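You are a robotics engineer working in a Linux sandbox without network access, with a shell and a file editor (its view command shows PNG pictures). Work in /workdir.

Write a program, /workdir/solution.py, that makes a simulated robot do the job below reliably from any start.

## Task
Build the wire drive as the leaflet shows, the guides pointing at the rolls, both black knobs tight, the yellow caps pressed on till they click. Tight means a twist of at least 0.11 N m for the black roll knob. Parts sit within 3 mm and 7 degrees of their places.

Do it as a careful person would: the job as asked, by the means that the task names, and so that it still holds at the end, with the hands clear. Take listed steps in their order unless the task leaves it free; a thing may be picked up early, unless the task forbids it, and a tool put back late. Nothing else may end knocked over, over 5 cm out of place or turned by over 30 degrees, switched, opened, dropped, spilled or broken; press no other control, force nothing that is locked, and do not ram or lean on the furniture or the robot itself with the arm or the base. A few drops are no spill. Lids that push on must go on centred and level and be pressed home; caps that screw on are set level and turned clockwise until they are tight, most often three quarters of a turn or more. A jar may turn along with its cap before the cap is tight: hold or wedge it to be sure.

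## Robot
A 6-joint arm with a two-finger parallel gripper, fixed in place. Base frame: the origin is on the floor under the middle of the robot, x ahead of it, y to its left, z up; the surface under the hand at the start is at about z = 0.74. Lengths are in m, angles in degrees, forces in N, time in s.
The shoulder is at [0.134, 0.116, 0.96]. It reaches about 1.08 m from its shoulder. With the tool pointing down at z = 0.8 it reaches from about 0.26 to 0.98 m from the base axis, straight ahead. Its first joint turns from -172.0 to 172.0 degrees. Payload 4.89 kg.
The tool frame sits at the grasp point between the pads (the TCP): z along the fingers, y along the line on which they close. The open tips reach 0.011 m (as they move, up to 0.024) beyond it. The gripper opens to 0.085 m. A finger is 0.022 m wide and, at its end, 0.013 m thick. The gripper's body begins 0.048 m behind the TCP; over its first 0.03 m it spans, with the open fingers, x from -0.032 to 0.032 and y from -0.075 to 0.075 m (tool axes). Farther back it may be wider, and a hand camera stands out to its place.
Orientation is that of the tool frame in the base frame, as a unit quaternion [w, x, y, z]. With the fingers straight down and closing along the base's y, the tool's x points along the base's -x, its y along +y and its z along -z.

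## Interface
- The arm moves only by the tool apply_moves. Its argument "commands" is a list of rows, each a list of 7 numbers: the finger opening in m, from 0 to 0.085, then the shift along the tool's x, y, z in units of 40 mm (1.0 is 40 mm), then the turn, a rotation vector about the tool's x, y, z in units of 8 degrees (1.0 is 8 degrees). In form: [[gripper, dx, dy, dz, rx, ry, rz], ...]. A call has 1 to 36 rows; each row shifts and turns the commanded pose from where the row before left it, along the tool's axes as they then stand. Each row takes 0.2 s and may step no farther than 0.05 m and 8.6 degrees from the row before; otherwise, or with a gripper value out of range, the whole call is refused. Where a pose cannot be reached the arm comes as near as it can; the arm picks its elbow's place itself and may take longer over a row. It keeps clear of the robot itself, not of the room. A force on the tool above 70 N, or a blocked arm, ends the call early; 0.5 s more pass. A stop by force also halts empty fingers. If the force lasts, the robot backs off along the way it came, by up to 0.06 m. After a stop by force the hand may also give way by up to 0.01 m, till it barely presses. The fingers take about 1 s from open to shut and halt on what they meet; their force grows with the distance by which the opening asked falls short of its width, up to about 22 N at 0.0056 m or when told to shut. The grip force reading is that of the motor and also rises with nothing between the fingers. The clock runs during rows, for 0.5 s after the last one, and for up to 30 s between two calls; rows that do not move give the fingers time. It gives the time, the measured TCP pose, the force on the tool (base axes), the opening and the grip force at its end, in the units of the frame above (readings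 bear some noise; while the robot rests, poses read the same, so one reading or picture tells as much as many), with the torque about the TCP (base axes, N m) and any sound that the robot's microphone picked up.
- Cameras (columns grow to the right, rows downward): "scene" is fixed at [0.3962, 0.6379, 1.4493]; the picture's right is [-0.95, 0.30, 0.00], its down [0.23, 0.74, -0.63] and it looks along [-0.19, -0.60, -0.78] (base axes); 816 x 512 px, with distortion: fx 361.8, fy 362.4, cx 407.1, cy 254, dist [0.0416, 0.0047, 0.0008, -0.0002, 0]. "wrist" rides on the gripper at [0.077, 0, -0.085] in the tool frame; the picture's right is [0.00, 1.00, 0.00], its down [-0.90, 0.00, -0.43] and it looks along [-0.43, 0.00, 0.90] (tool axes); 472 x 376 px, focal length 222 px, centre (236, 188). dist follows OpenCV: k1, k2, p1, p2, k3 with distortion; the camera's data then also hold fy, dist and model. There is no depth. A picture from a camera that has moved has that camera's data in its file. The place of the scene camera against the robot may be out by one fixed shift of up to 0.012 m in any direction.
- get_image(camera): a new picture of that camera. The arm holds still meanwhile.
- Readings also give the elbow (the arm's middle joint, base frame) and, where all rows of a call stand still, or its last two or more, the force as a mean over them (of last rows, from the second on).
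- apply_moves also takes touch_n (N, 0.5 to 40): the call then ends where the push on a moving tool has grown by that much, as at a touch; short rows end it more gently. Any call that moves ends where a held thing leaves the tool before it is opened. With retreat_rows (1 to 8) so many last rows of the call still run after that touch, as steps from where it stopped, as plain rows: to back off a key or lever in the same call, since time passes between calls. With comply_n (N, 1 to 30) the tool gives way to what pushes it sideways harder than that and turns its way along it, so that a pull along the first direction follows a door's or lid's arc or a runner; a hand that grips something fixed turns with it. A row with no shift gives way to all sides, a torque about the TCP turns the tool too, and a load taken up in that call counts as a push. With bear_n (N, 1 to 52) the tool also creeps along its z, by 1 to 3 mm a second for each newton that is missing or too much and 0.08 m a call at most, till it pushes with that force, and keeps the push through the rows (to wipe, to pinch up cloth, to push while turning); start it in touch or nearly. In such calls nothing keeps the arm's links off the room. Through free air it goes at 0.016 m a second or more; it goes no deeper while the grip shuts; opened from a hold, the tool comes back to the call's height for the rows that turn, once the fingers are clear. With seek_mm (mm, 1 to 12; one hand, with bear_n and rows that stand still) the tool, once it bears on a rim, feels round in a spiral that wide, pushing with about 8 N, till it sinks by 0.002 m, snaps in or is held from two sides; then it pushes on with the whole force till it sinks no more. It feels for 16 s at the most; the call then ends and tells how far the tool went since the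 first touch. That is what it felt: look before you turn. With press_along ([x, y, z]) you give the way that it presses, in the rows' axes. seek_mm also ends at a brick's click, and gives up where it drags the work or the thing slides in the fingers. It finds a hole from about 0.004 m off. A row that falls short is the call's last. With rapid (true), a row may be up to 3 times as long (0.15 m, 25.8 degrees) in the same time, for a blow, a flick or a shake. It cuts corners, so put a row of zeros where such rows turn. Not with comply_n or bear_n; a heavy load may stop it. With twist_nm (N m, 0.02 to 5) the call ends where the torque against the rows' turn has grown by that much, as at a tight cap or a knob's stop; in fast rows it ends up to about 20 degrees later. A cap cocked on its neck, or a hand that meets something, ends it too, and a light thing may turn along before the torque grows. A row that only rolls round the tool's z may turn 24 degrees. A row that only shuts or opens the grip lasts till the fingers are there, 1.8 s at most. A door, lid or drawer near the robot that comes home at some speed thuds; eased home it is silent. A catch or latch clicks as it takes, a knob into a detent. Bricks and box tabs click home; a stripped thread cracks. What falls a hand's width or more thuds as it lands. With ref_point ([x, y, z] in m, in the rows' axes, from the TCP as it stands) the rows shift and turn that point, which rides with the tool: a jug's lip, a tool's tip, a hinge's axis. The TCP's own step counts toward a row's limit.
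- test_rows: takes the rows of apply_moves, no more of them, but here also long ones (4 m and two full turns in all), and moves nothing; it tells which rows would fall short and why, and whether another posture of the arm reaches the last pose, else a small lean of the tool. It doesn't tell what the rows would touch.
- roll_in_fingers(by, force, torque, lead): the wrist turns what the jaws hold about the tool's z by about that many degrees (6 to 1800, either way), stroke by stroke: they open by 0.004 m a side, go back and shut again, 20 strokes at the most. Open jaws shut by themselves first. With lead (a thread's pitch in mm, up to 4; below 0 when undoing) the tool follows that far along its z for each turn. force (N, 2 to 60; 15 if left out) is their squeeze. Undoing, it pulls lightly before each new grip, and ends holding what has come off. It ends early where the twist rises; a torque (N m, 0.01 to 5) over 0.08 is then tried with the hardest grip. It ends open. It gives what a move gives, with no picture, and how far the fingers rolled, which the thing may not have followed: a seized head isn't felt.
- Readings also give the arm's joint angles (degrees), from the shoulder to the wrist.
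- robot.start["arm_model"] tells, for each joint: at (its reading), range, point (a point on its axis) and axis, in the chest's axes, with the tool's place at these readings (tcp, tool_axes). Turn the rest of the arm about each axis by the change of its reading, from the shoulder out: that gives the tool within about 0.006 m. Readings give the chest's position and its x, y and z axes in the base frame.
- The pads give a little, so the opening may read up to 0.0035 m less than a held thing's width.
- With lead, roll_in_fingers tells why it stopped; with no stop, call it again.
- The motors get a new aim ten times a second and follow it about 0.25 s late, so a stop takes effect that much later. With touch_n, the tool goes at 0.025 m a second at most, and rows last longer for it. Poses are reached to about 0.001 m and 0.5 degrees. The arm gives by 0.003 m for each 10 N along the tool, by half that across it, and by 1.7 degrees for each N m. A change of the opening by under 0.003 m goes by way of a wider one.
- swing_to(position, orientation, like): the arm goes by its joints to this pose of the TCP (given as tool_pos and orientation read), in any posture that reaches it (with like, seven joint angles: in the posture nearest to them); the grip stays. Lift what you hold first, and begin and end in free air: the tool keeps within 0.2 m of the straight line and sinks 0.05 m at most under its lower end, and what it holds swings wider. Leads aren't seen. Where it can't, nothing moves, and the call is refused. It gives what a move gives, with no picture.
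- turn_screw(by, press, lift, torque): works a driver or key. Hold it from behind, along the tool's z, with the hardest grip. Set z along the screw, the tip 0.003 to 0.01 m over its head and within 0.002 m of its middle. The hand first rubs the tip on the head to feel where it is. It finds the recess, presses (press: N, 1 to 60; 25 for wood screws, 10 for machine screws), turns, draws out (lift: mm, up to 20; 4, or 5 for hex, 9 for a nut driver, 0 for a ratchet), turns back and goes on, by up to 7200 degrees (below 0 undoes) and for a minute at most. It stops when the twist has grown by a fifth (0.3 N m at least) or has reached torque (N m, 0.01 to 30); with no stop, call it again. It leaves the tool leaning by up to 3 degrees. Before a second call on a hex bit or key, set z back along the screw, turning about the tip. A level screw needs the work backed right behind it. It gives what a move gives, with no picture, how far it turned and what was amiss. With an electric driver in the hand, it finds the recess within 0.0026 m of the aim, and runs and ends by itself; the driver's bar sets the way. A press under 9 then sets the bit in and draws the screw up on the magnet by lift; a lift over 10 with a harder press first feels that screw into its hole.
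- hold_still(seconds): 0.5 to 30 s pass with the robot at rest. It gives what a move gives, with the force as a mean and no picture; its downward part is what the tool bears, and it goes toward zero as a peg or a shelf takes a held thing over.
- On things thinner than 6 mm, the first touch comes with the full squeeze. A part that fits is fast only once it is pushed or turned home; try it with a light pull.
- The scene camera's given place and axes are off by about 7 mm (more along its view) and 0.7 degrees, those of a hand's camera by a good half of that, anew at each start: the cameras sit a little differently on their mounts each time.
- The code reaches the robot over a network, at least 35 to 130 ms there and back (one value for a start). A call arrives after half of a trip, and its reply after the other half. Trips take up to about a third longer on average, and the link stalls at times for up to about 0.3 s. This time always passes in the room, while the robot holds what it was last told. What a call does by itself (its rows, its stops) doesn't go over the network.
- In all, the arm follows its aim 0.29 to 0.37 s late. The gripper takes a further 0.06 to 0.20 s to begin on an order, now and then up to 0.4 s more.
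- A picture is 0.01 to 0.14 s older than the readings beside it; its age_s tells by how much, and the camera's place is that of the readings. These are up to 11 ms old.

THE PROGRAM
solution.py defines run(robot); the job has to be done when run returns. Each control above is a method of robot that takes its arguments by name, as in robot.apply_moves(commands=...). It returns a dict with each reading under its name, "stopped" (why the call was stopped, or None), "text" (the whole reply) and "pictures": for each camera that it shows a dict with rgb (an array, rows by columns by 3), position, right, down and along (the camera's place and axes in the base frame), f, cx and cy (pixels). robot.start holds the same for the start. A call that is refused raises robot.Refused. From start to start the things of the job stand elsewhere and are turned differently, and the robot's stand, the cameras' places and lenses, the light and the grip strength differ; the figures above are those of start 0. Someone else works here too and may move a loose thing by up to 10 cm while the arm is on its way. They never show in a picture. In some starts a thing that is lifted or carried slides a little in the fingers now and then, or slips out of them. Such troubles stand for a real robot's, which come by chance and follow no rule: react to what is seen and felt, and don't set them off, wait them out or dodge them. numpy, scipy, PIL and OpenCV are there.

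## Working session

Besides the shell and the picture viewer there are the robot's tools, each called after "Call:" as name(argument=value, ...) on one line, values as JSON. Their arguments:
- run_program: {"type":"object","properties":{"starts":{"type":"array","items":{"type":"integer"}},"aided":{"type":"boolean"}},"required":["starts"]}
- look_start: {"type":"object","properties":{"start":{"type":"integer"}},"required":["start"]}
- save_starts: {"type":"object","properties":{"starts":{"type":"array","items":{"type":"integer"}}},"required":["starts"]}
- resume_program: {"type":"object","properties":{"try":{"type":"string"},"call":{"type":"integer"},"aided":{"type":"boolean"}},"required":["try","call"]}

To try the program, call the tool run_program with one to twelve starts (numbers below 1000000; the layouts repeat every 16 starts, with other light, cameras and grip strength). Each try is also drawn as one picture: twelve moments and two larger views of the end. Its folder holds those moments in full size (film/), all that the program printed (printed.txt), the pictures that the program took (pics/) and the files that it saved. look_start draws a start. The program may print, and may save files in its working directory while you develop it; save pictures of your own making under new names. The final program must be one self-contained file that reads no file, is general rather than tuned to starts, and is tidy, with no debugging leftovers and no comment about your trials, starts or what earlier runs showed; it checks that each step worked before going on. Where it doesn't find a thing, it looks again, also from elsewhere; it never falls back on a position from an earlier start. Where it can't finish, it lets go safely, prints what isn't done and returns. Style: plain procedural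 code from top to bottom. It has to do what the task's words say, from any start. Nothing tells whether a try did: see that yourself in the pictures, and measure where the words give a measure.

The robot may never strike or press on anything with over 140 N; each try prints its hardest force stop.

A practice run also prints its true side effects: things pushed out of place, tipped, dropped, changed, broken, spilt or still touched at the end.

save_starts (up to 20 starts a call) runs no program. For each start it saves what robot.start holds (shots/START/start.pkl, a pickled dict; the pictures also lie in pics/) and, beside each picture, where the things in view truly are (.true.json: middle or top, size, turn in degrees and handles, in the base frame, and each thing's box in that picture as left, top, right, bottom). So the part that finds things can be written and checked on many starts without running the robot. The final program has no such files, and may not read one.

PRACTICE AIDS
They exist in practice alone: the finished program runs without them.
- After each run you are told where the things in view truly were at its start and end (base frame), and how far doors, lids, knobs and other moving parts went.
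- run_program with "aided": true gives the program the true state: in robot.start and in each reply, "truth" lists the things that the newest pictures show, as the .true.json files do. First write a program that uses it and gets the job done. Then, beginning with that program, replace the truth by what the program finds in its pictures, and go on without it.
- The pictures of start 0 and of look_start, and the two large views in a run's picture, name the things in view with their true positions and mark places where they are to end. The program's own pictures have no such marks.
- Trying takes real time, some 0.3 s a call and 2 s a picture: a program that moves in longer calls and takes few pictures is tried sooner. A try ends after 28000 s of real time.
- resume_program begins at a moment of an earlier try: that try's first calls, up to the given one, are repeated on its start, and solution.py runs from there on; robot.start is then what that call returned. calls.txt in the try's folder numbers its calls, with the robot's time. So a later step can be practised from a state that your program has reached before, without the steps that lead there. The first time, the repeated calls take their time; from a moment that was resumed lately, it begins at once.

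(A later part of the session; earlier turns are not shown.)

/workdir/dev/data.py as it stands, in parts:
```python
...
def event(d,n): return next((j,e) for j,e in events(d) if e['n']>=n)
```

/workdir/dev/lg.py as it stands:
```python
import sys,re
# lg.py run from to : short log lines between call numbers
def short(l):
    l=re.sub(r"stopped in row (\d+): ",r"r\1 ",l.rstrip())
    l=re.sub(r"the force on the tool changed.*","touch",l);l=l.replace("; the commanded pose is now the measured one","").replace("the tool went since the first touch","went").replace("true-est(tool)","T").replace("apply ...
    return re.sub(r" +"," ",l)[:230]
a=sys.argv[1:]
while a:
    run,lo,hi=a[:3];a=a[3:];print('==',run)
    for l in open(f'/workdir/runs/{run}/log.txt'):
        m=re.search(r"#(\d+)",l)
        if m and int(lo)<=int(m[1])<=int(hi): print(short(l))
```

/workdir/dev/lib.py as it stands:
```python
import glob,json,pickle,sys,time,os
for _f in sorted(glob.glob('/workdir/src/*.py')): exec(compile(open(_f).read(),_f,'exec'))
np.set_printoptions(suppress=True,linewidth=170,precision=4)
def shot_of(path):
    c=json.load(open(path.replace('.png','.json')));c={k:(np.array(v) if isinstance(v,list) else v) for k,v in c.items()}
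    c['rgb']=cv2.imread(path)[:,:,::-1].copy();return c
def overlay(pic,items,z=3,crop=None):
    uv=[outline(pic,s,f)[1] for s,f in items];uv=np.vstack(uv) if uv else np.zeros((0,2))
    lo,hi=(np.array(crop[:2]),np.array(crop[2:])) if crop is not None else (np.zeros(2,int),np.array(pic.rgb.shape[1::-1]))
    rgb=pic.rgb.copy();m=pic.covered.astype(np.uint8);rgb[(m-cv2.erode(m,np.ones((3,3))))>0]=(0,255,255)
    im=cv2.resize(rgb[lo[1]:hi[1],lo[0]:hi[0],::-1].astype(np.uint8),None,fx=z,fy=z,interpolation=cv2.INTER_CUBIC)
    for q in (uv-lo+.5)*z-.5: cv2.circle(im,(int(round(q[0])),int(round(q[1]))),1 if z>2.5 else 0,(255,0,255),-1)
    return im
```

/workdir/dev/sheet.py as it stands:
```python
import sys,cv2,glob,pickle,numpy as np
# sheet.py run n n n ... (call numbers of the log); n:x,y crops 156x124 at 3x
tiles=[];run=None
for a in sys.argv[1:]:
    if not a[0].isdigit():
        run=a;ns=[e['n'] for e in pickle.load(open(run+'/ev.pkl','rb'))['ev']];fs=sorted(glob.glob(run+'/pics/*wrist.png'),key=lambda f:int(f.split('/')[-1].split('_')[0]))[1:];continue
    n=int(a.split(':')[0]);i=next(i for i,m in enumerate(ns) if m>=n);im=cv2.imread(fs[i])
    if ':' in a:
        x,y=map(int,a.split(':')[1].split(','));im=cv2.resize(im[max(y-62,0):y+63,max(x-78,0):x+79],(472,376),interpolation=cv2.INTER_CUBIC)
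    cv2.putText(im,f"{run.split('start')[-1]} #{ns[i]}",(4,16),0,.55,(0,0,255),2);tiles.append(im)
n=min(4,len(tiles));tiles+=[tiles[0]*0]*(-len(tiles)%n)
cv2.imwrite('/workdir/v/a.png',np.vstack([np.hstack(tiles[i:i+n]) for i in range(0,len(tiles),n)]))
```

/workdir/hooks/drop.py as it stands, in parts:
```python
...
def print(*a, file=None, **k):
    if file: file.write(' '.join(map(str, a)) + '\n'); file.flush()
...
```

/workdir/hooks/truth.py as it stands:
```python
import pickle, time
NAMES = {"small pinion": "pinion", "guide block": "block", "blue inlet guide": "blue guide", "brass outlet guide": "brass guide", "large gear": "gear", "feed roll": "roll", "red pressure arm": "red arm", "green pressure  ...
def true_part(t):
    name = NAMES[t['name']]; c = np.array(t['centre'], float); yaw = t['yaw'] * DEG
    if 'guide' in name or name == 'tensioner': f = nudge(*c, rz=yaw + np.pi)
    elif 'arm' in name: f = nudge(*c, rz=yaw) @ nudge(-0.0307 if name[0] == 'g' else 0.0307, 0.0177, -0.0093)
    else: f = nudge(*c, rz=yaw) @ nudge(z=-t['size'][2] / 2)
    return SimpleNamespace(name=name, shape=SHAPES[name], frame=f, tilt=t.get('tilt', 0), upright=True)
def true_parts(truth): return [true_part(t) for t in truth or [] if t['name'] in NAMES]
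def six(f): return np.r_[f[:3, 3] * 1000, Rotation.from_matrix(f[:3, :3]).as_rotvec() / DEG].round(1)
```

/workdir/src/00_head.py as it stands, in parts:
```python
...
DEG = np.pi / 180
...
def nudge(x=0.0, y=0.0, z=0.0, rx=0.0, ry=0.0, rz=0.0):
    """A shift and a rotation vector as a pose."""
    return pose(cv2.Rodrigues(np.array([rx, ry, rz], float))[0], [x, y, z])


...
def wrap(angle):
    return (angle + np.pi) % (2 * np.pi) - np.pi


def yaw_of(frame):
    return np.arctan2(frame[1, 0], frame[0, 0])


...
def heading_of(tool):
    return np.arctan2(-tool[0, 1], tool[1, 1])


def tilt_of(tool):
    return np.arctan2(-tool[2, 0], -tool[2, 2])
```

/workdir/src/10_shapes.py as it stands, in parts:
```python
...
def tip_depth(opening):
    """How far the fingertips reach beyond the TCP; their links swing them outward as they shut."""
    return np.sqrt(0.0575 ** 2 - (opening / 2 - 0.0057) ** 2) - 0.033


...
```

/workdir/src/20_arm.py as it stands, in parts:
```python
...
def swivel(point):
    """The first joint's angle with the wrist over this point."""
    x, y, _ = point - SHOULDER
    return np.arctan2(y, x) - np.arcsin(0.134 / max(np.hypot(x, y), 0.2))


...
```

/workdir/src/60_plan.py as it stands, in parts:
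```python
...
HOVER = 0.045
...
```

Call:
run_program(starts=[99,100,101,102,103,104,105,106,107,108,109,110], aided=true)

```text
start 99: the program ran to its end; ended at 1072 s after 415 calls; force stops 0; side effects: none; picture: runs/021_start99/film.png
truly, at the start (base frame, m): small pinion middle [0.03, 0.911, 0.75], turned -66.0 degrees; guide block middle [0.275, 0.712, 0.756], turned -1.0 degrees; blue inlet guide middle [0.253, 0.851, 0.747], turned 169.0 degrees; brass outlet guide middle [0.66, 0.595, 0.747], turned 138.0 degrees; large gear middle [0.125, 0.964, 0.751], turned -60.0 degrees; feed roll middle [0.118, 0.844, 0.746], turned 42.0 degrees; red pressure arm middle [0.318, 0.783, 0.749], turned 161.0 degrees; orange tensioner middle [0.78, 0.387, 0.747], turned 17.0 degrees; large gear middle [0.772, 0.29, 0.751], turned 143.0 degrees; feed roll middle [0.619, 0.207, 0.746], turned -88.0 degrees; green pressure arm middle [0.561, 0.685, 0.749], turned 80.0 degrees; orange tensioner middle [0.704, 0.263, 0.747], turned 101.0 degrees; black roll knob middle [0.117, 0.773, 0.749], turned -49.0 degrees; yellow pivot cap middle [0.186, 0.845, 0.747], turned -155.0 degrees; black roll knob middle [0.543, 0.302, 0.749], turned 151.0 degrees; yellow pivot cap middle [0.536, 0.489, 0.747], turned 141.0 degrees
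truly, at the end (base frame, m): small pinion middle [0.381, 0.55, 0.822], turned -99.0 degrees; guide block middle [0.409, 0.579, 0.828], turned -45.0 degrees; blue inlet guide middle [0.349, 0.638, 0.828], turned 135.0 degrees; brass outlet guide middle [0.468, 0.519, 0.828], turned -45.0 degrees; large gear middle [0.419, 0.543, 0.823], turned -179.0 degrees; feed roll middle [0.373, 0.588, 0.828], turned 70.0 degrees; red pressure arm middle [0.395, 0.631, 0.832], turned -43.0 degrees; orange tensioner middle [0.413, 0.682, 0.83], turned 45.0 degrees; large gear middle [0.373, 0.588, 0.823], turned -103.0 degrees; feed roll middle [0.419, 0.543, 0.828], turned -55.0 degrees; green pressure arm middle [0.462, 0.565, 0.832], turned -45.0 degrees; orange tensioner middle [0.512, 0.583, 0.83], turned 45.0 degrees; black roll knob middle [0.373, 0.588, 0.844], turned -105.0 degrees; yellow pivot cap middle [0.43, 0.622, 0.846], turned 179.0 degrees; black roll knob middle [0.419, 0.543, 0.844], turned -152.0 degrees; yellow pivot cap middle [0.452, 0.6, 0.846], turned 55.0 degrees
Setback: the tensioner is no longer where it was seen
The wire drive is built.

start 100: the program ran to its end; ended at 1051 s after 414 calls; force stops 0; side effects: none; picture: runs/021_start100/film.png
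truly, at the start (base frame, m): small pinion middle [0.447, -0.255, 0.75], turned 49.0 degrees; guide block middle [0.763, -0.233, 0.756], turned 59.0 degrees; blue inlet guide middle [0.654, -0.151, 0.747], turned -29.0 degrees; brass outlet guide middle [0.633, -0.458, 0.747], turned 90.0 degrees; large gear middle [0.657, 0.059, 0.751], turned 153.0 degrees; feed roll middle [0.47, 0.119, 0.746], turned -44.0 degrees; red pressure arm middle [0.545, -0.119, 0.749], turned -49.0 degrees; orange tensioner middle [0.752, -0.465, 0.747], turned 85.0 degrees; large gear middle [0.466, -0.493, 0.751], turned 152.0 degrees; feed roll middle [0.442, -0.725, 0.746], turned 16.0 degrees; green pressure arm middle [0.803, -0.742, 0.749], turned 3.0 degrees; orange tensioner middle [0.759, -0.658, 0.747], turned -20.0 degrees; black roll knob middle [0.49, 0.003, 0.749], turned -71.0 degrees; yellow pivot cap middle [0.586, -0.01, 0.747], turned -173.0 degrees; black roll knob middle [0.632, -0.685, 0.749], turned 44.0 degrees; yellow pivot cap middle [0.495, -0.664, 0.747], turned 75.0 degrees
truly, at the end (base frame, m): small pinion middle [0.509, -0.331, 0.822], turned 9.0 degrees; guide block middle [0.548, -0.33, 0.828], turned 90.0 degrees; blue inlet guide middle [0.549, -0.246, 0.828], turned 90.0 degrees; brass outlet guide middle [0.548, -0.414, 0.828], turned -90.0 degrees; large gear middle [0.53, -0.362, 0.823], turned 83.0 degrees; feed roll middle [0.53, -0.362, 0.828], turned -125.0 degrees; red pressure arm middle [0.576, -0.283, 0.832], turned -89.0 degrees; orange tensioner middle [0.624, -0.4, 0.83], turned 0.0 degrees; large gear middle [0.53, -0.298, 0.823], turned 126.0 degrees; feed roll middle [0.529, -0.299, 0.828], turned 6.0 degrees; green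 pressure arm middle [0.576, -0.377, 0.832], turned -91.0 degrees; orange tensioner middle [0.624, -0.26, 0.83], turned 0.0 degrees; black roll knob middle [0.53, -0.298, 0.844], turned -94.0 degrees; yellow pivot cap middle [0.594, -0.346, 0.846], turned 157.0 degrees; black roll knob middle [0.53, -0.362, 0.844], turned 23.0 degrees; yellow pivot cap middle [0.594, -0.314, 0.846], turned 105.0 degrees
The wire drive is built.

start 101: the program ran to its end; ended at 1122 s after 420 calls; force stops 0; side effects: none; picture: runs/021_start101/film.png
truly, at the start (base frame, m): small pinion middle [0.125, 0.887, 0.75], turned 60.0 degrees; guide block middle [-0.005, 0.676, 0.756], turned 85.0 degrees; blue inlet guide middle [0.398, 0.727, 0.747], turned 145.0 degrees; brass outlet guide middle [0.574, 0.453, 0.747], turned -163.0 degrees; large gear middle [-0.065, 0.775, 0.751], turned 99.0 degrees; feed roll middle [0.17, 0.676, 0.746], turned 109.0 degrees; red pressure arm middle [0.281, 0.779, 0.749], turned -44.0 degrees; orange tensioner middle [0.508, 0.474, 0.747], turned -147.0 degrees; large gear middle [0.355, 0.343, 0.751], turned -83.0 degrees; feed roll middle [0.591, 0.247, 0.746], turned 156.0 degrees; green pressure arm middle [0.617, 0.118, 0.749], turned -177.0 degrees; orange tensioner middle [0.598, 0.349, 0.747], turned -78.0 degrees; black roll knob middle [0.103, 0.624, 0.749], turned 124.0 degrees; yellow pivot cap middle [0.198, 0.611, 0.747], turned 55.0 degrees; black roll knob middle [0.5, 0.231, 0.749], turned 175.0 degrees; yellow pivot cap middle [0.724, 0.183, 0.747], turned -112.0 degrees
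truly, at the end (base frame, m): small pinion middle [0.31, 0.48, 0.822], turned 25.0 degrees; guide block middle [0.338, 0.508, 0.828], turned 135.0 degrees; blue inlet guide middle [0.279, 0.567, 0.828], turned 136.0 degrees; brass outlet guide middle [0.398, 0.449, 0.828], turned -45.0 degrees; large gear middle [0.303, 0.517, 0.823], turned 126.0 degrees; feed roll middle [0.348, 0.473, 0.828], turned 7.0 degrees; red pressure arm middle [0.324, 0.56, 0.832], turned -43.0 degrees; orange tensioner middle [0.441, 0.513, 0.83], turned 46.0 degrees; large gear middle [0.348, 0.473, 0.823], turned -159.0 degrees; feed roll middle [0.303, 0.518, 0.828], turned -92.0 degrees; green pressure arm middle [0.391, 0.494, 0.832], turned -46.0 degrees; orange tensioner middle [0.342, 0.612, 0.83], turned 45.0 degrees; black roll knob middle [0.303, 0.518, 0.844], turned 82.0 degrees; yellow pivot cap middle [0.359, 0.552, 0.846], turned 141.0 degrees; black roll knob middle [0.348, 0.472, 0.844], turned -107.0 degrees; yellow pivot cap middle [0.382, 0.529, 0.846], turned -15.0 degrees
The wire drive is built.

start 102: the program ran to its end; ended at 1335 s after 514 calls; force stops 0; side effects: none; picture: runs/021_start102/film.png
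truly, at the start (base frame, m): small pinion middle [0.217, 0.8, 0.75], turned -169.0 degrees; guide block middle [0.408, 0.753, 0.756], turned 132.0 degrees; blue inlet guide middle [0.357, 0.793, 0.747], turned 114.0 degrees; brass outlet guide middle [0.722, 0.509, 0.747], turned -159.0 degrees; large gear middle [0.337, 0.882, 0.751], turned -176.0 degrees; feed roll middle [0.19, 0.667, 0.746], turned -34.0 degrees; red pressure arm middle [0.511, 0.697, 0.749], turned 61.0 degrees; orange tensioner middle [0.741, 0.357, 0.747], turned 8.0 degrees; large gear middle [0.682, 0.446, 0.751], turned 40.0 degrees; feed roll middle [0.578, 0.281, 0.746], turned -16.0 degrees; green pressure arm middle [0.474, 0.401, 0.749], turned 81.0 degrees; orange tensioner middle [0.663, 0.227, 0.747], turned -152.0 degrees; black roll knob middle [0.178, 0.852, 0.749], turned 119.0 degrees; yellow pivot cap middle [0.256, 0.881, 0.747], turned -127.0 degrees; black roll knob middle [0.599, 0.437, 0.749], turned 26.0 degrees; yellow pivot cap middle [0.76, 0.284, 0.747], turned -54.0 degrees
truly, at the end (base frame, m): small pinion middle [0.381, 0.551, 0.822], turned -1.0 degrees; guide block middle [0.409, 0.579, 0.828], turned 135.0 degrees; blue inlet guide middle [0.35, 0.639, 0.828], turned 135.0 degrees; brass outlet guide middle [0.468, 0.52, 0.828], turned -45.0 degrees; large gear middle [0.418, 0.543, 0.823], turned 82.0 degrees; feed roll middle [0.419, 0.544, 0.828], turned -59.0 degrees; red pressure arm middle [0.395, 0.631, 0.832], turned -44.0 degrees; orange tensioner middle [0.413, 0.682, 0.83], turned 45.0 degrees; large gear middle [0.373, 0.588, 0.823], turned 133.0 degrees; feed roll middle [0.373, 0.589, 0.828], turned 7.0 degrees; green pressure arm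 middle [0.461, 0.565, 0.832], turned -47.0 degrees; orange tensioner middle [0.512, 0.584, 0.83], turned 45.0 degrees; black roll knob middle [0.419, 0.543, 0.844], turned 127.0 degrees; yellow pivot cap middle [0.43, 0.622, 0.846], turned 126.0 degrees; black roll knob middle [0.373, 0.588, 0.844], turned 19.0 degrees; yellow pivot cap middle [0.452, 0.6, 0.846], turned -177.0 degrees
Setback: the arm was stopped on its way: stopped in row 1: the held thing left the tool; the commanded pose is now the measured one
Setback: the pinion did not go into its seat
Setback: the arm was stopped on its way: stopped in row 16: the held thing left the tool; the commanded pose is now the measured one
Setback: the arm was stopped on its way: stopped in row 10: the held thing left the tool; the commanded pose is now the measured one
The wire drive is built.

start 103: the program ran to its end; ended at 1024 s after 391 calls; force stops 0; side effects: none; picture: runs/021_start103/film.png
truly, at the start (base frame, m): small pinion middle [0.221, 0.673, 0.75], turned 168.0 degrees; guide block middle [0.299, 0.777, 0.756], turned 37.0 degrees; blue inlet guide middle [0.516, 0.81, 0.747], turned -85.0 degrees; brass outlet guide middle [0.651, 0.527, 0.747], turned 112.0 degrees; large gear middle [0.286, 0.56, 0.751], turned 46.0 degrees; feed roll middle [0.232, 0.803, 0.746], turned 33.0 degrees; red pressure arm middle [0.414, 0.715, 0.749], turned 108.0 degrees; orange tensioner middle [0.533, 0.657, 0.747], turned 44.0 degrees; large gear middle [0.525, 0.403, 0.751], turned -152.0 degrees; feed roll middle [0.622, 0.232, 0.746], turned 177.0 degrees; green pressure arm middle [0.875, 0.307, 0.749], turned -171.0 degrees; orange tensioner middle [0.575, 0.465,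 0.747], turned -66.0 degrees; black roll knob middle [0.109, 0.769, 0.749], turned -66.0 degrees; yellow pivot cap middle [0.35, 0.76, 0.747], turned -158.0 degrees; black roll knob middle [0.635, 0.383, 0.749], turned -146.0 degrees; yellow pivot cap middle [0.717, 0.504, 0.747], turned -123.0 degrees
truly, at the end (base frame, m): small pinion middle [0.416, 0.515, 0.822], turned 144.0 degrees; guide block middle [0.444, 0.543, 0.828], turned -45.0 degrees; blue inlet guide middle [0.386, 0.603, 0.828], turned 135.0 degrees; brass outlet guide middle [0.504, 0.485, 0.828], turned -45.0 degrees; large gear middle [0.454, 0.508, 0.823], turned -36.0 degrees; feed roll middle [0.409, 0.552, 0.828], turned 90.0 degrees; red pressure arm middle [0.431, 0.596, 0.832], turned -43.0 degrees; orange tensioner middle [0.547, 0.548, 0.83], turned 45.0 degrees; large gear middle [0.409, 0.553, 0.823], turned 3.0 degrees; feed roll middle [0.454, 0.508, 0.828], turned 143.0 degrees; green pressure arm middle [0.496, 0.529, 0.832], turned -46.0 degrees; orange tensioner middle [0.448, 0.647, 0.83], turned 45.0 degrees; black roll knob middle [0.409, 0.553, 0.844], turned -136.0 degrees; yellow pivot cap middle [0.465, 0.587, 0.846], turned -173.0 degrees; black roll knob middle [0.454, 0.508, 0.844], turned -85.0 degrees; yellow pivot cap middle [0.488, 0.564, 0.846], turned -158.0 degrees
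The wire drive is built.

start 104: the program ran to its end; ended at 1177 s after 452 calls; force stops 0; side effects: none; picture: runs/021_start104/film.png
truly, at the start (base frame, m): small pinion middle [0.802, -0.516, 0.75], turned -67.0 degrees; guide block middle [0.831, -0.287, 0.756], turned 38.0 degrees; blue inlet guide middle [0.774, -0.419, 0.747], turned 23.0 degrees; brass outlet guide middle [0.596, -0.833, 0.747], turned -119.0 degrees; large gear middle [0.965, -0.366, 0.751], turned -16.0 degrees; feed roll middle [0.882, -0.075, 0.746], turned -37.0 degrees; red pressure arm middle [0.639, -0.298, 0.749], turned -121.0 degrees; orange tensioner middle [0.544, -0.579, 0.747], turned 48.0 degrees; large gear middle [0.54, -0.709, 0.751], turned 64.0 degrees; feed roll middle [0.374, -0.603, 0.746], turned 131.0 degrees; green pressure arm middle [0.457, -0.53, 0.749], turned -11.0 degrees; orange tensioner middle [0.461, -0.777, 0.747], turned -18.0 degrees; black roll knob middle [0.729, -0.186, 0.749], turned 101.0 degrees; yellow pivot cap middle [0.891, -0.242, 0.747], turned -143.0 degrees; black roll knob middle [0.318, -0.707, 0.749], turned -64.0 degrees; yellow pivot cap middle [0.22, -0.704, 0.747], turned -85.0 degrees
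truly, at the end (base frame, m): small pinion middle [0.586, -0.417, 0.822], turned -75.0 degrees; guide block middle [0.614, -0.444, 0.828], turned 45.0 degrees; blue inlet guide middle [0.674, -0.385, 0.828], turned 45.0 degrees; brass outlet guide middle [0.555, -0.504, 0.828], turned -135.0 degrees; large gear middle [0.579, -0.454, 0.823], turned -111.0 degrees; feed roll middle [0.579, -0.454, 0.828], turned -142.0 degrees; red pressure arm middle [0.667, -0.431, 0.832], turned -134.0 degrees; orange tensioner middle [0.619, -0.547, 0.83], turned -45.0 degrees; large gear middle [0.623, -0.409, 0.823], turned 159.0 degrees; feed roll middle [0.623, -0.409, 0.828], turned 70.0 degrees; green pressure arm middle [0.601, -0.497, 0.832], turned -136.0 degrees; orange tensioner middle [0.717, -0.449, 0.83], turned -45.0 degrees; black roll knob middle [0.578, -0.454, 0.844], turned 107.0 degrees; yellow pivot cap middle [0.635, -0.488, 0.846], turned 163.0 degrees; black roll knob middle [0.624, -0.409, 0.844], turned -56.0 degrees; yellow pivot cap middle [0.658, -0.465, 0.846], turned -40.0 degrees
Setback: the green arm does not seem to be in its seat
The wire drive is built.

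start 105: the program ran to its end; ended at 1135 s after 430 calls; force stops 0; side effects: none; picture: runs/021_start105/film.png
truly, at the start (base frame, m): small pinion middle [0.618, -0.063, 0.75], turned -148.0 degrees; guide block middle [0.836, 0.188, 0.756], turned -135.0 degrees; blue inlet guide middle [0.851, -0.072, 0.747], turned 42.0 degrees; brass outlet guide middle [0.641, -0.346, 0.747], turned 93.0 degrees; large gear middle [0.806, -0.27, 0.751], turned -46.0 degrees; feed roll middle [0.743, -0.009, 0.746], turned -125.0 degrees; red pressure arm middle [0.777, -0.131, 0.749], turned 2.0 degrees; orange tensioner middle [0.378, -0.476, 0.747], turned 0.0 degrees; large gear middle [0.396, -0.329, 0.751], turned -136.0 degrees; feed roll middle [0.28, -0.388, 0.746], turned -124.0 degrees; green pressure arm middle [0.511, -0.363, 0.749], turned 107.0 degrees; orange tensioner middle [0.415, -0.22, 0.747], turned -51.0 degrees; black roll knob middle [0.71, 0.072, 0.749], turned 171.0 degrees; yellow pivot cap middle [0.972, 0.055, 0.747], turned -30.0 degrees; black roll knob middle [0.278, -0.49, 0.749], turned -178.0 degrees; yellow pivot cap middle [0.502, -0.484, 0.747], turned -21.0 degrees
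truly, at the end (base frame, m): small pinion middle [0.551, -0.169, 0.822], turned -101.0 degrees; guide block middle [0.578, -0.197, 0.828], turned -135.0 degrees; blue inlet guide middle [0.638, -0.137, 0.828], turned 45.0 degrees; brass outlet guide middle [0.519, -0.256, 0.828], turned -135.0 degrees; large gear middle [0.543, -0.206, 0.823], turned 29.0 degrees; feed roll middle [0.588, -0.161, 0.828], turned -81.0 degrees; red pressure arm middle [0.631, -0.183, 0.832], turned -135.0 degrees; orange tensioner middle [0.682, -0.201, 0.83], turned -45.0 degrees; large gear middle [0.589, -0.161, 0.823], turned -38.0 degrees; feed roll middle [0.544, -0.206, 0.828], turned -10.0 degrees; green pressure arm middle [0.565, -0.249, 0.832], turned -137.0 degrees; orange tensioner middle [0.583, -0.3, 0.83], turned -45.0 degrees; black roll knob middle [0.588, -0.161, 0.844], turned 114.0 degrees; yellow pivot cap middle [0.6, -0.24, 0.846], turned -36.0 degrees; black roll knob middle [0.543, -0.206, 0.844], turned -109.0 degrees; yellow pivot cap middle [0.622, -0.218, 0.846], turned 3.0 degrees
Setback: the red arm did not go into its seat
The wire drive is built.

start 106: the program ran to its end; ended at 1253 s after 460 calls; force stops 0; side effects: none; picture: runs/021_start106/film.png
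truly, at the start (base frame, m): small pinion middle [0.203, 0.509, 0.75], turned -14.0 degrees; guide block middle [0.351, 0.804, 0.756], turned 94.0 degrees; blue inlet guide middle [0.232, 0.658, 0.747], turned -111.0 degrees; brass outlet guide middle [0.633, 0.346, 0.747], turned 149.0 degrees; large gear middle [0.165, 0.575, 0.751], turned 152.0 degrees; feed roll middle [0.096, 0.641, 0.746], turned 130.0 degrees; red pressure arm middle [0.526, 0.559, 0.749], turned -20.0 degrees; orange tensioner middle [0.35, 0.312, 0.747], turned -19.0 degrees; large gear middle [0.444, 0.32, 0.751], turned 15.0 degrees; feed roll middle [0.58, 0.264, 0.746], turned 158.0 degrees; green pressure arm middle [0.555, 0.454, 0.749], turned -128.0 degrees; orange tensioner middle [0.709, 0.392, 0.747], turned 52.0 degrees; black roll knob middle [0.062, 0.776, 0.749], turned 144.0 degrees; yellow pivot cap middle [0.197, 0.882, 0.747], turned -37.0 degrees; black roll knob middle [0.524, 0.18, 0.749], turned 99.0 degrees; yellow pivot cap middle [0.636, 0.091, 0.747], turned -152.0 degrees
truly, at the end (base frame, m): small pinion middle [0.345, 0.445, 0.822], turned -8.0 degrees; guide block middle [0.374, 0.473, 0.828], turned 136.0 degrees; blue inlet guide middle [0.315, 0.533, 0.828], turned 135.0 degrees; brass outlet guide middle [0.433, 0.414, 0.828], turned -45.0 degrees; large gear middle [0.338, 0.482, 0.823], turned -155.0 degrees; feed roll middle [0.383, 0.436, 0.828], turned -101.0 degrees; red pressure arm middle [0.36, 0.525, 0.832], turned -43.0 degrees; orange tensioner middle [0.377, 0.576, 0.83], turned 45.0 degrees; large gear middle [0.383, 0.437, 0.823], turned -1.0 degrees; feed roll middle [0.339, 0.482, 0.828], turned 143.0 degrees; green pressure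 arm middle [0.426, 0.459, 0.832], turned -46.0 degrees; orange tensioner middle [0.476, 0.477, 0.83], turned 45.0 degrees; black roll knob middle [0.383, 0.437, 0.844], turned 146.0 degrees; yellow pivot cap middle [0.417, 0.494, 0.846], turned -91.0 degrees; black roll knob middle [0.338, 0.482, 0.844], turned 106.0 degrees; yellow pivot cap middle [0.394, 0.516, 0.846], turned -105.0 degrees
Setback: the arm was stopped on its way: stopped in row 7: the held thing left the tool; the commanded pose is now the measured one
Setback: the roll is no longer where it was seen
The wire drive is built.

start 107: the program ran to its end; ended at 1032 s after 402 calls; force stops 0; side effects: none; picture: runs/021_start107/film.png
truly, at the start (base frame, m): small pinion middle [0.351, 0.686, 0.75], turned -118.0 degrees; guide block middle [0.307, 0.494, 0.756], turned 106.0 degrees; blue inlet guide middle [0.477, 0.591, 0.747], turned -141.0 degrees; brass outlet guide middle [0.645, 0.351, 0.747], turned 170.0 degrees; large gear middle [0.287, 0.419, 0.751], turned -114.0 degrees; feed roll middle [0.204, 0.585, 0.746], turned 125.0 degrees; red pressure arm middle [0.165, 0.753, 0.749], turned 36.0 degrees; orange tensioner middle [0.575, 0.506, 0.747], turned -158.0 degrees; large gear middle [0.818, 0.372, 0.751], turned -179.0 degrees; feed roll middle [0.621, 0.182, 0.746], turned -140.0 degrees; green pressure arm middle [0.551, 0.286, 0.749], turned -114.0 degrees; orange tensioner middle [0.811, 0.177, 0.747], turned -106.0 degrees; black roll knob middle [0.43, 0.607, 0.749], turned -74.0 degrees; yellow pivot cap middle [0.27, 0.551, 0.747], turned 122.0 degrees; black roll knob middle [0.599, 0.105, 0.749], turned -121.0 degrees; yellow pivot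 cap middle [0.739, 0.299, 0.747], turned -71.0 degrees
truly, at the end (base frame, m): small pinion middle [0.416, 0.374, 0.822], turned -143.0 degrees; guide block middle [0.444, 0.402, 0.828], turned 135.0 degrees; blue inlet guide middle [0.385, 0.461, 0.828], turned 135.0 degrees; brass outlet guide middle [0.504, 0.343, 0.828], turned -45.0 degrees; large gear middle [0.409, 0.412, 0.823], turned 162.0 degrees; feed roll middle [0.409, 0.411, 0.828], turned -180.0 degrees; red pressure arm middle [0.43, 0.454, 0.832], turned -43.0 degrees; orange tensioner middle [0.547, 0.407, 0.83], turned 46.0 degrees; large gear middle [0.454, 0.366, 0.823], turned 116.0 degrees; feed roll middle [0.454, 0.365, 0.828], turned -161.0 degrees; green pressure arm middle [0.497, 0.388, 0.832], turned -45.0 degrees; orange tensioner middle [0.449, 0.506, 0.83], turned 45.0 degrees; black roll knob middle [0.409, 0.412, 0.844], turned -100.0 degrees; yellow pivot cap middle [0.465, 0.445, 0.846], turned 98.0 degrees; black roll knob middle [0.454, 0.366, 0.844], turned -41.0 degrees; yellow pivot cap middle [0.488, 0.423, 0.846], turned -85.0 degrees
The wire drive is built.

start 108: the program ran to its end; ended at 1017 s after 399 calls; force stops 0; side effects: none; picture: runs/021_start108/film.png
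truly, at the start (base frame, m): small pinion middle [0.744, 0.347, 0.75], turned 16.0 degrees; guide block middle [0.669, 0.387, 0.756], turned -114.0 degrees; blue inlet guide middle [0.834, 0.353, 0.747], turned 72.0 degrees; brass outlet guide middle [0.895, -0.116, 0.747], turned -165.0 degrees; large gear middle [0.841, 0.47, 0.751], turned 25.0 degrees; feed roll middle [0.72, 0.515, 0.746], turned 39.0 degrees; red pressure arm middle [0.93, 0.12, 0.749], turned 35.0 degrees; orange tensioner middle [0.907, -0.024, 0.747], turned 106.0 degrees; large gear middle [0.701, -0.057, 0.751], turned 111.0 degrees; feed roll middle [0.674, -0.189, 0.746], turned -36.0 degrees; green pressure arm middle [0.799, -0.133, 0.749], turned -104.0 degrees; orange tensioner middle [0.848, 0.028, 0.747], turned -95.0 degrees; black roll knob middle [0.794, 0.62, 0.749], turned -160.0 degrees; yellow pivot cap middle [0.704, 0.591, 0.747], turned 78.0 degrees; black roll knob middle [0.795, -0.288, 0.749], turned 146.0 degrees; yellow pivot cap middle [0.897, -0.195, 0.747], turned 39.0 degrees
truly, at the end (base frame, m): small pinion middle [0.709, 0.17, 0.822], turned 110.0 degrees; guide block middle [0.749, 0.17, 0.828], turned -90.0 degrees; blue inlet guide middle [0.749, 0.254, 0.828], turned 90.0 degrees; brass outlet guide middle [0.748, 0.086, 0.828], turned -90.0 degrees; large gear middle [0.73, 0.138, 0.823], turned -79.0 degrees; feed roll middle [0.73, 0.202, 0.828], turned 94.0 degrees; red pressure arm middle [0.775, 0.217, 0.832], turned -88.0 degrees; orange tensioner middle [0.824, 0.1, 0.83], turned 0.0 degrees; large gear middle [0.73, 0.202, 0.823], turned -148.0 degrees; feed roll middle [0.73, 0.139, 0.828], turned 73.0 degrees; green pressure arm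 middle [0.776, 0.123, 0.832], turned -91.0 degrees; orange tensioner middle [0.824, 0.24, 0.83], turned 0.0 degrees; black roll knob middle [0.73, 0.138, 0.844], turned -157.0 degrees; yellow pivot cap middle [0.794, 0.186, 0.846], turned 108.0 degrees; black roll knob middle [0.73, 0.202, 0.844], turned 154.0 degrees; yellow pivot cap middle [0.794, 0.154, 0.846], turned 101.0 degrees
Setback: the pinion has slid in the fingers
The wire drive is built.

start 109: the program ran to its end; ended at 1238 s after 482 calls; force stops 0; side effects: none; picture: runs/021_start109/film.png
truly, at the start (base frame, m): small pinion middle [0.184, 0.495, 0.75], turned 167.0 degrees; guide block middle [0.174, 0.654, 0.756], turned 139.0 degrees; blue inlet guide middle [0.281, 0.741, 0.747], turned 121.0 degrees; brass outlet guide middle [0.526, 0.463, 0.747], turned 77.0 degrees; large gear middle [0.25, 0.841, 0.751], turned -39.0 degrees; feed roll middle [-0.059, 0.673, 0.746], turned 83.0 degrees; red pressure arm middle [0.086, 0.62, 0.749], turned -77.0 degrees; orange tensioner middle [0.584, 0.2, 0.747], turned 42.0 degrees; large gear middle [0.515, 0.368, 0.751], turned -52.0 degrees; feed roll middle [0.467, 0.148, 0.746], turned -41.0 degrees; green pressure arm middle [0.436, 0.267, 0.749], turned -103.0 degrees; orange tensioner middle [0.644, 0.259, 0.747], turned -88.0 degrees; black roll knob middle [0.038, 0.786, 0.749], turned -9.0 degrees; yellow pivot cap middle [0.221, 0.678, 0.747], turned 110.0 degrees; black roll knob middle [0.555, 0.258, 0.749], turned -16.0 degrees; yellow pivot cap middle [0.6, 0.403, 0.747], turned 39.0 degrees
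truly, at the end (base frame, m): small pinion middle [0.31, 0.409, 0.822], turned -149.0 degrees; guide block middle [0.338, 0.438, 0.828], turned 135.0 degrees; blue inlet guide middle [0.279, 0.497, 0.828], turned 134.0 degrees; brass outlet guide middle [0.397, 0.378, 0.828], turned -45.0 degrees; large gear middle [0.302, 0.447, 0.823], turned 25.0 degrees; feed roll middle [0.347, 0.402, 0.828], turned -40.0 degrees; red pressure arm middle [0.324, 0.49, 0.832], turned -44.0 degrees; orange tensioner middle [0.342, 0.541, 0.83], turned 45.0 degrees; large gear middle [0.348, 0.402, 0.823], turned -108.0 degrees; feed roll middle [0.302, 0.447, 0.828], turned 71.0 degrees; green pressure arm middle [0.39, 0.424, 0.832], turned -46.0 degrees; orange tensioner middle [0.441, 0.442, 0.83], turned 45.0 degrees; black roll knob middle [0.348, 0.402, 0.844], turned -10.0 degrees; yellow pivot cap middle [0.382, 0.458, 0.846], turned 42.0 degrees; black roll knob middle [0.303, 0.447, 0.844], turned -7.0 degrees; yellow pivot cap middle [0.359, 0.481, 0.846], turned 43.0 degrees
Setback: the arm was stopped on its way: stopped in row 13: the held thing left the tool; the commanded pose is now the measured one
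Setback: the green arm did not go into its seat
Setback: the green arm did not go into its seat
The wire drive is built.

start 110: the program ran to its end; ended at 1111 s after 437 calls; force stops 0; side effects: none; picture: runs/021_start110/film.png
truly, at the start (base frame, m): small pinion middle [0.462, 0.126, 0.75], turned -32.0 degrees; guide block middle [0.443, 0.298, 0.756], turned -177.0 degrees; blue inlet guide middle [0.713, 0.222, 0.747], turned -26.0 degrees; brass outlet guide middle [0.642, -0.326, 0.747], turned -148.0 degrees; large gear middle [0.719, 0.351, 0.751], turned -58.0 degrees; feed roll middle [0.54, 0.22, 0.746], turned -79.0 degrees; red pressure arm middle [0.712, 0.075, 0.749], turned -103.0 degrees; orange tensioner middle [0.717, -0.409, 0.747], turned -67.0 degrees; large gear middle [0.507, -0.125, 0.751], turned 143.0 degrees; feed roll middle [0.507, -0.387, 0.746], turned 103.0 degrees; green pressure arm middle [0.703, -0.123, 0.749], turned -145.0 degrees; orange tensioner middle [0.609, -0.147, 0.747], turned 112.0 degrees; black roll knob middle [0.542, 0.273, 0.749], turned -10.0 degrees; yellow pivot cap middle [0.589, 0.333, 0.747], turned -95.0 degrees; black roll knob middle [0.551, -0.293, 0.749], turned -122.0 degrees; yellow pivot cap middle [0.631, -0.206, 0.747], turned 7.0 degrees
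truly, at the end (base frame, m): small pinion middle [0.467, 0.116, 0.75], turned -31.0 degrees; guide block middle [0.549, 0.02, 0.828], turned 90.0 degrees; blue inlet guide middle [0.713, 0.222, 0.747], turned -26.0 degrees; brass outlet guide middle [0.642, -0.326, 0.747], turned -148.0 degrees; large gear middle [0.719, 0.351, 0.751], turned -58.0 degrees; feed roll middle [0.54, 0.22, 0.746], turned -79.0 degrees; red pressure arm middle [0.712, 0.075, 0.749], turned -103.0 degrees; orange tensioner middle [0.717, -0.409, 0.747], turned -67.0 degrees; large gear middle [0.507, -0.125, 0.751], turned 143.0 degrees; feed roll middle [0.507, -0.387, 0.746], turned 103.0 degrees; green pressure arm middle [0.703, -0.123, 0.749], turned -145.0 degrees; orange tensioner middle [0.609, -0.147, 0.747], turned 112.0 degrees; black roll knob middle [0.542, 0.273, 0.749], turned -10.0 degrees; yellow pivot cap middle [0.589, 0.333, 0.747], turned -95.0 degrees; black roll knob middle [0.551, -0.293, 0.749], turned -122.0 degrees; yellow pivot cap middle [0.631, -0.206, 0.747], turned 7.0 degrees
Setback: the fingers did not shut on the pinion
Setback: the fingers did not shut on the pinion
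Setback: the fingers did not shut on the pinion
Setback: the fingers did not shut on the pinion
Setback: the pinion was not found
Setback: the pinion was not found
Setback: the pinion was not found
Setback: the pinion was not found
Setback: the pinion was not found
Stopped, as the pinion could not be fitted. Not fitted: pinion, gear, gear, roll, roll, blue guide, brass guide, knob, knob, red arm, green arm, tensioner, tensioner, cap, cap
```

```bash
cd /workdir; ls runs/021_start110; python3 dev/lg.py 021_start110 45 135 | cut -c1-200 | head -50
```

```text
calls.txt
ev.pkl
film
film.png
log.txt
pics
printed.txt
solution.py
== 021_start110
 102.8 #46 {'touch_n': 4} uv [-2. 18. 37.] op 0.0139 F [0.6, -0.1, 0.0] r3 touch
 104.3 #46 lowered [ 0.1 0.7 0.5 0.2 0.2 -0.1]
 107.5 #49 SEAT block True s0.61 mm1.3 [-1.1 0.3 -0.4 1.4] T [1.2 0.1 0.1] dyaw -0 tilt=0
 107.5 #49 DONE block cpu 34
 112.7 #51 inspect pinion [-106. -68.] f0.67 s0.49 c0.00 v0.93 q7.1 -> pinion [-106. -67.] f0.50 s0.40 c0.03 v1.00 q6.4 T [1. 1. 0.4] dyaw 0 tilt=0
 112.7 #51 grip FETCH lean0 t0 w28 o42 m11
 119.3 #53 follow True T [1.2 0.8 0.4] dyaw 0 tilt=0
 130.4 #59 !! grasp the fingers did not shut on the pinion 0.0159
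 132.8 #61 inspect pinion [-106. -67.] f0.50 s0.40 c0.03 v1.00 q1.9 -> pinion [-106. -67.] f0.50 s0.45 c0.00 v1.00 q2.1 T [0.4 0.9 0.4] dyaw 0 tilt=0
 132.8 #61 grip FETCH lean0 t15 w28 o42 m12
 146.1 #63 follow True T [1.1 0.6 0.1] dyaw 0 tilt=0
 157.6 #69 !! grasp the fingers did not shut on the pinion 0.0154
 161.1 #71 inspect pinion [-106. -67.] f0.50 s0.45 c0.00 v1.00 q0.6 -> pinion [-105. -66.] f0.52 s0.36 c0.00 v1.00 q0.5 T [0.4 0.5 0.4] dyaw 0 tilt=0
 161.1 #71 grip FETCH lean0 t15 w16 o30 m11
 171.3 #73 follow True T [0.8 0.5 0.2] dyaw 0 tilt=0
 181.5 #78 !! grasp the fingers did not shut on the pinion 0.0002
 184.2 #80 inspect pinion [-105. -66.] f0.52 s0.36 c0.00 v1.00 q0.2 -> pinion [-98. -65.] f0.50 s0.41 c0.00 v1.00 q0.2 T [0.5 0.8 0.4] dyaw 0 tilt=0
 184.2 #80 grip FETCH lean0 t-15 w16 o30 m7
 208.0 #82 follow True T [ 0. -1.3 0.4] dyaw 0 tilt=0
 217.7 #87 !! grasp the fingers did not shut on the pinion 0.0002
 227.2 #90 survey (-0.11, 0.03, -50, 0.28, 35, 15) 16
 232.9 #92 survey (0, -0.06, 30, 0.26, 30, 10) 16
 239.7 #94 survey (0.11, 0.03, 110, 0.28, 35, 15) 16
 243.7 #96 survey (0.1, 0.16, 100, 0.26, 10, 0) 17
 251.0 #98 survey (-0.1, 0.16, -40, 0.26, 10, 0) 17
 255.8 #100 survey (-0.39, 0.03, 30, 0.35, 8, 0) 17
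 262.7 #102 survey (-0.15, 0.03, 30, 0.35, 8, 0) 17
 267.6 #104 survey (0.15, 0.03, 30, 0.35, 8, 0) 17
 272.6 #106 survey (0.39, 0.03, 30, 0.35, 8, 0) 17
 278.5 #108 survey (0.33, 0.22, 30, 0.33, 12, 0) 17
 283.5 #110 survey (0, 0.22, 30, 0.33, 5, -5) 17
 287.6 #112 survey (-0.33, 0.22, 30, 0.33, 12, 0) 17
 292.4 #114 survey (-0.55, -0.04, 55, 0.26, 15, 0) 17
 295.1 #116 survey (-0.35, -0.04, 55, 0.26, 15, 0) 17
 298.4 #118 survey (-0.15, -0.04, 55, 0.26, 15, 0) 17
 302.1 #120 survey (0.15, -0.04, 55, 0.26, 15, 0) 17
 305.9 #122 survey (0.35, -0.04, 55, 0.26, 15, 0) 17
 309.3 #124 survey (0.55, -0.04, 55, 0.26, 15, 0) 17
 313.5 #126 survey (0.55, 0.14, 5, 0.26, 15, 0) 17
 317.9 #128 survey (0.35, 0.14, 5, 0.26, 15, 0) 17
 322.2 #130 survey (0.15, 0.14, 5, 0.26, 15, 0) 17
 326.5 #132 survey (-0.15, 0.14, 5, 0.26, 15, 0) 17
 329.7 #134 survey (-0.35, 0.14, 5, 0.26, 15, 0) 17
```

```bash
cd /workdir && grep -h -B2 "  thread" runs/021_*/log.txt | grep -v "^--" | sed -E 's/ +/ /g; s/stopped in row ([0-9]+): the force.*/r\1 touch/' | cut -c1-110 | paste - - - | sed -E 's/[0-9.]+ #[0-9]+ //g' | cut -c1-190; grep -h "roll_in" runs/021*/log.txt | sed -E 's/.*(fingers rolled.*)/\1/' | sed -E 's/[0-9.]+/N/g' | sort | uniq -c
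```

```text
 lowered [-0.2 -0.2 6.4 -0.2 -0.1 -0.1]	 apply_moves {'touch_n': 7} uv [-31. 1. 63.] op 0.0248 F [0.6, -0.3, -1.5] r6 touch	 thread [ 0.4 -0. 6.3]
 lowered [ 0.6 -0. 6.4 -0. 0.1 -0. ]	 apply_moves {'touch_n': 7} uv [33. 1. 63.] op 0.0246 F [-0.7, 0.3, -1.3] r6 touch	 thread [ 0.7 -0.1 6.4]
 lowered [-0.6 -0.1 7.1 -0.2 0.3 0.2]	 apply_moves {'touch_n': 7} uv [-33. 2. 61.] op 0.0247 F [-1.0, 5.5, 0.8] r6 touch	 thread [-0.7 0.7 6.7]
 lowered [-0.2 0.5 6.9 0. 0.4 0.2]	 apply_moves {'touch_n': 7} uv [35. 1. 62.] op 0.0247 F [-3.9, 3.9, 0.1] r6 touch	 thread [0.1 0.9 6.5]
 lowered [-0.1 -0.1 7. -0.3 0.2 -0.1]	 apply_moves {'touch_n': 7} uv [-34. 1. 62.] op 0.025 F [-1.0, -0.9, -1.4] r6 touch	 thread [ 0.5 -0.3 6.6]
 lowered [ 0.1 -0.1 6.6 -0.7 -0. 0.2]	 apply_moves {'touch_n': 7} uv [30. -0. 62.] op 0.0253 F [-0.8, 0.1, -1.3] r6 touch	 thread [0.3 0.2 6.4]
 lowered [-0.4 -0.1 6.8 -0.3 0.1 -0.1]	 apply_moves {'touch_n': 7} uv [-32. 0. 63.] op 0.025 F [-0.7, -0.4, -0.7] r6 touch	 thread [-0.1 0.8 6.5]
 lowered [ 0.1 0.1 6.9 -0.1 0.4 -0.1]	 apply_moves {'touch_n': 7} uv [31. 0. 62.] op 0.0247 F [-1.0, -0.3, -0.8] r6 touch	 thread [0.5 0.3 6.3]
 lowered [-0. 0.7 7.9 0.2 -0.2 -0.2]	 apply_moves {'touch_n': 7} uv [-33. 0. 64.] op 0.0245 F [2.8, -2.4, -0.7] r6 touch	 thread [ 1. -0.8 7.6]
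 lowered [-0.1 0.2 6.8 0.3 0.1 0.1]	 apply_moves {'touch_n': 7} uv [29. -0. 62.] op 0.025 F [0.4, 0.6, -0.2] r6 touch	 thread [0.1 0.1 6.6]
 lowered [ 0. 0.3 6.8 0.1 0.5 -0. ]	 apply_moves {'touch_n': 7} uv [-33. 2. 62.] op 0.0251 F [2.2, -2.7, 0.4] r6 touch	 thread [0.8 0.5 6.3]
 lowered [-0.1 -0.1 6.5 0.5 0.1 -0. ]	 apply_moves {'touch_n': 7} uv [32. 1. 63.] op 0.0246 F [-1.8, -0.3, -1.2] r6 touch	 thread [ 0.2 -0.4 6.2]
 lowered [ 0.3 0.2 6.5 -0.1 0.1 0.2]	 apply_moves {'touch_n': 7} uv [-31. -0. 64.] op 0.0253 F [0.2, -1.3, -1.2] r6 touch	 thread [0.7 0.3 6.2]
 lowered [ 0.3 -0.1 7.1 -0.4 0.2 -0.1]	 apply_moves {'touch_n': 7} uv [33. -0. 62.] op 0.0251 F [0.6, -0.1, -0.9] r6 touch	 thread [0.5 0.3 6.7]
 lowered [-0.2 0.2 6.8 -0.1 0.1 -0.2]	 apply_moves {'touch_n': 7} uv [-32. -0. 64.] op 0.0247 F [-0.1, 1.2, -1.0] r5 touch	 thread [-0.5 0.5 6.7]
 lowered [ 0.3 -0.4 7.2 0.2 -0.4 -0.1]	 apply_moves {'touch_n': 7} uv [32. -1. 62.] op 0.0247 F [4.2, 1.5, 0.7] r6 touch	 thread [0.4 0.2 6.4]
 lowered [0.3 0.1 6.9 0.2 0.1 0.2]	 apply_moves {'touch_n': 7} uv [-31. 0. 62.] op 0.0251 F [-1.4, -1.1, -1.7] r6 touch	 thread [ 0.5 -0. 6.6]
 lowered [-0.4 -0.2 6.9 -0.1 0.1 0.1]	 apply_moves {'touch_n': 7} uv [33. 0. 62.] op 0.0249 F [-0.2, 0.6, -0.8] r6 touch	 thread [0. 0.1 6.6]
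 lowered [-0.2 -0. 6.7 -0.1 -0.1 0. ]	 apply_moves {'touch_n': 7} uv [-31. -0. 61.] op 0.0256 F [-0.1, -0.3, -0.2] r6 touch	 thread [-0. 0.6 6.4]
 lowered [ 0.7 -0.3 6.9 -0. -0.1 0.1]	 apply_moves {'touch_n': 7} uv [33. -0. 62.] op 0.0254 F [1.0, 1.2, 0.3] r6 touch	 thread [-0. 0.2 6.6]
 lowered [ 0. -0.1 6.1 -0.4 -0.1 0.2]	 apply_moves {'touch_n': 7} uv [-34. 1. 62.] op 0.0248 F [-0.1, 0.1, -1.1] r6 touch	 thread [-0. 0.1 5.9]
 lowered [-0.1 0. 6.6 -0.1 0.1 0. ]	 apply_moves {'touch_n': 7} uv [30. 0. 62.] op 0.0251 F [-0.7, 3.0, -0.2] r6 touch	 thread [0.5 0.3 6.3]
     44 fingers rolled: N | strokes: N
     30 fingers rolled: N | strokes: N | stopped: the twist at the wrist rose to the torque asked for
```

```bash
cd /workdir && cat > /tmp/t.py <<'E'
exec(open('/workdir/dev/data.py').read())
for run,ns in (('runs/021_start110',(53,63,73,82)),('runs/020_start94',(131,))):
  for n in ns:
    job,e=event(run,n)
    p=[p for p in true_parts(e['truth']) if p.name=='pinion'][0]
    tool=e['at']@nudge(z=HOVER)
    for w in (.028,.016):
        tips=tool@nudge(z=tip_depth(w));d=tips[:3,3]-p.frame[:3,3];h=heading_of(tool)
        print(n,e['tags'][-2:],w,'along,across,z',(np.array([d@[np.cos(h),np.sin(h),0],d@[-np.sin(h),np.cos(h),0],d[2]])*1000).round(1),'tilt',round(tilt_of(tool)/DEG),'head',round(wrap(h-yaw_of(job.drive))/DEG),'roll',round(wrap(h-swivel(tool[:3,3]))/DEG))
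E
python3 /tmp/t.py; python3 dev/sheet.py runs/021_start110 53 63 73 82; sed -n 52,60p runs/021_start110/calls.txt
```

```text
53 ['grasp', 'follow'] 0.028 along,across,z [-8.1 -2.6  6.8] tilt 0 head 80 roll -9
53 ['grasp', 'follow'] 0.016 along,across,z [-8.1 -2.6  6.2] tilt 0 head 80 roll -9
63 ['grasp', 'follow'] 0.028 along,across,z [-2.8  1.4  6.1] tilt 15 head 60 roll -29
63 ['grasp', 'follow'] 0.016 along,across,z [-2.6  1.4  5.5] tilt 15 head 60 roll -29
73 ['grasp', 'follow'] 0.028 along,across,z [-2.  -0.1 20.9] tilt 15 head 80 roll -9
73 ['grasp', 'follow'] 0.016 along,across,z [-1.8 -0.1 20.4] tilt 15 head 80 roll -9
82 ['grasp', 'follow'] 0.028 along,across,z [ 4.3  1.6 20.7] tilt -15 head -100 roll 172
82 ['grasp', 'follow'] 0.016 along,across,z [ 4.2  1.6 20.2] tilt -15 head -100 roll 172
131 ['grasp', 'follow'] 0.028 along,across,z [-6.8  1.1  7.7] tilt 0 head 80 roll -9
131 ['grasp', 'follow'] 0.016 along,across,z [-6.8  1.1  7.1] tilt 0 head 80 roll -9
52 119.3 s apply_moves
53 119.3 s get_image
54 120.9 s apply_moves
55 122.2 s apply_moves
56 124.6 s apply_moves
57 126.5 s apply_moves
58 128.7 s apply_moves
59 130.4 s apply_moves
60 132.8 s apply_moves
```

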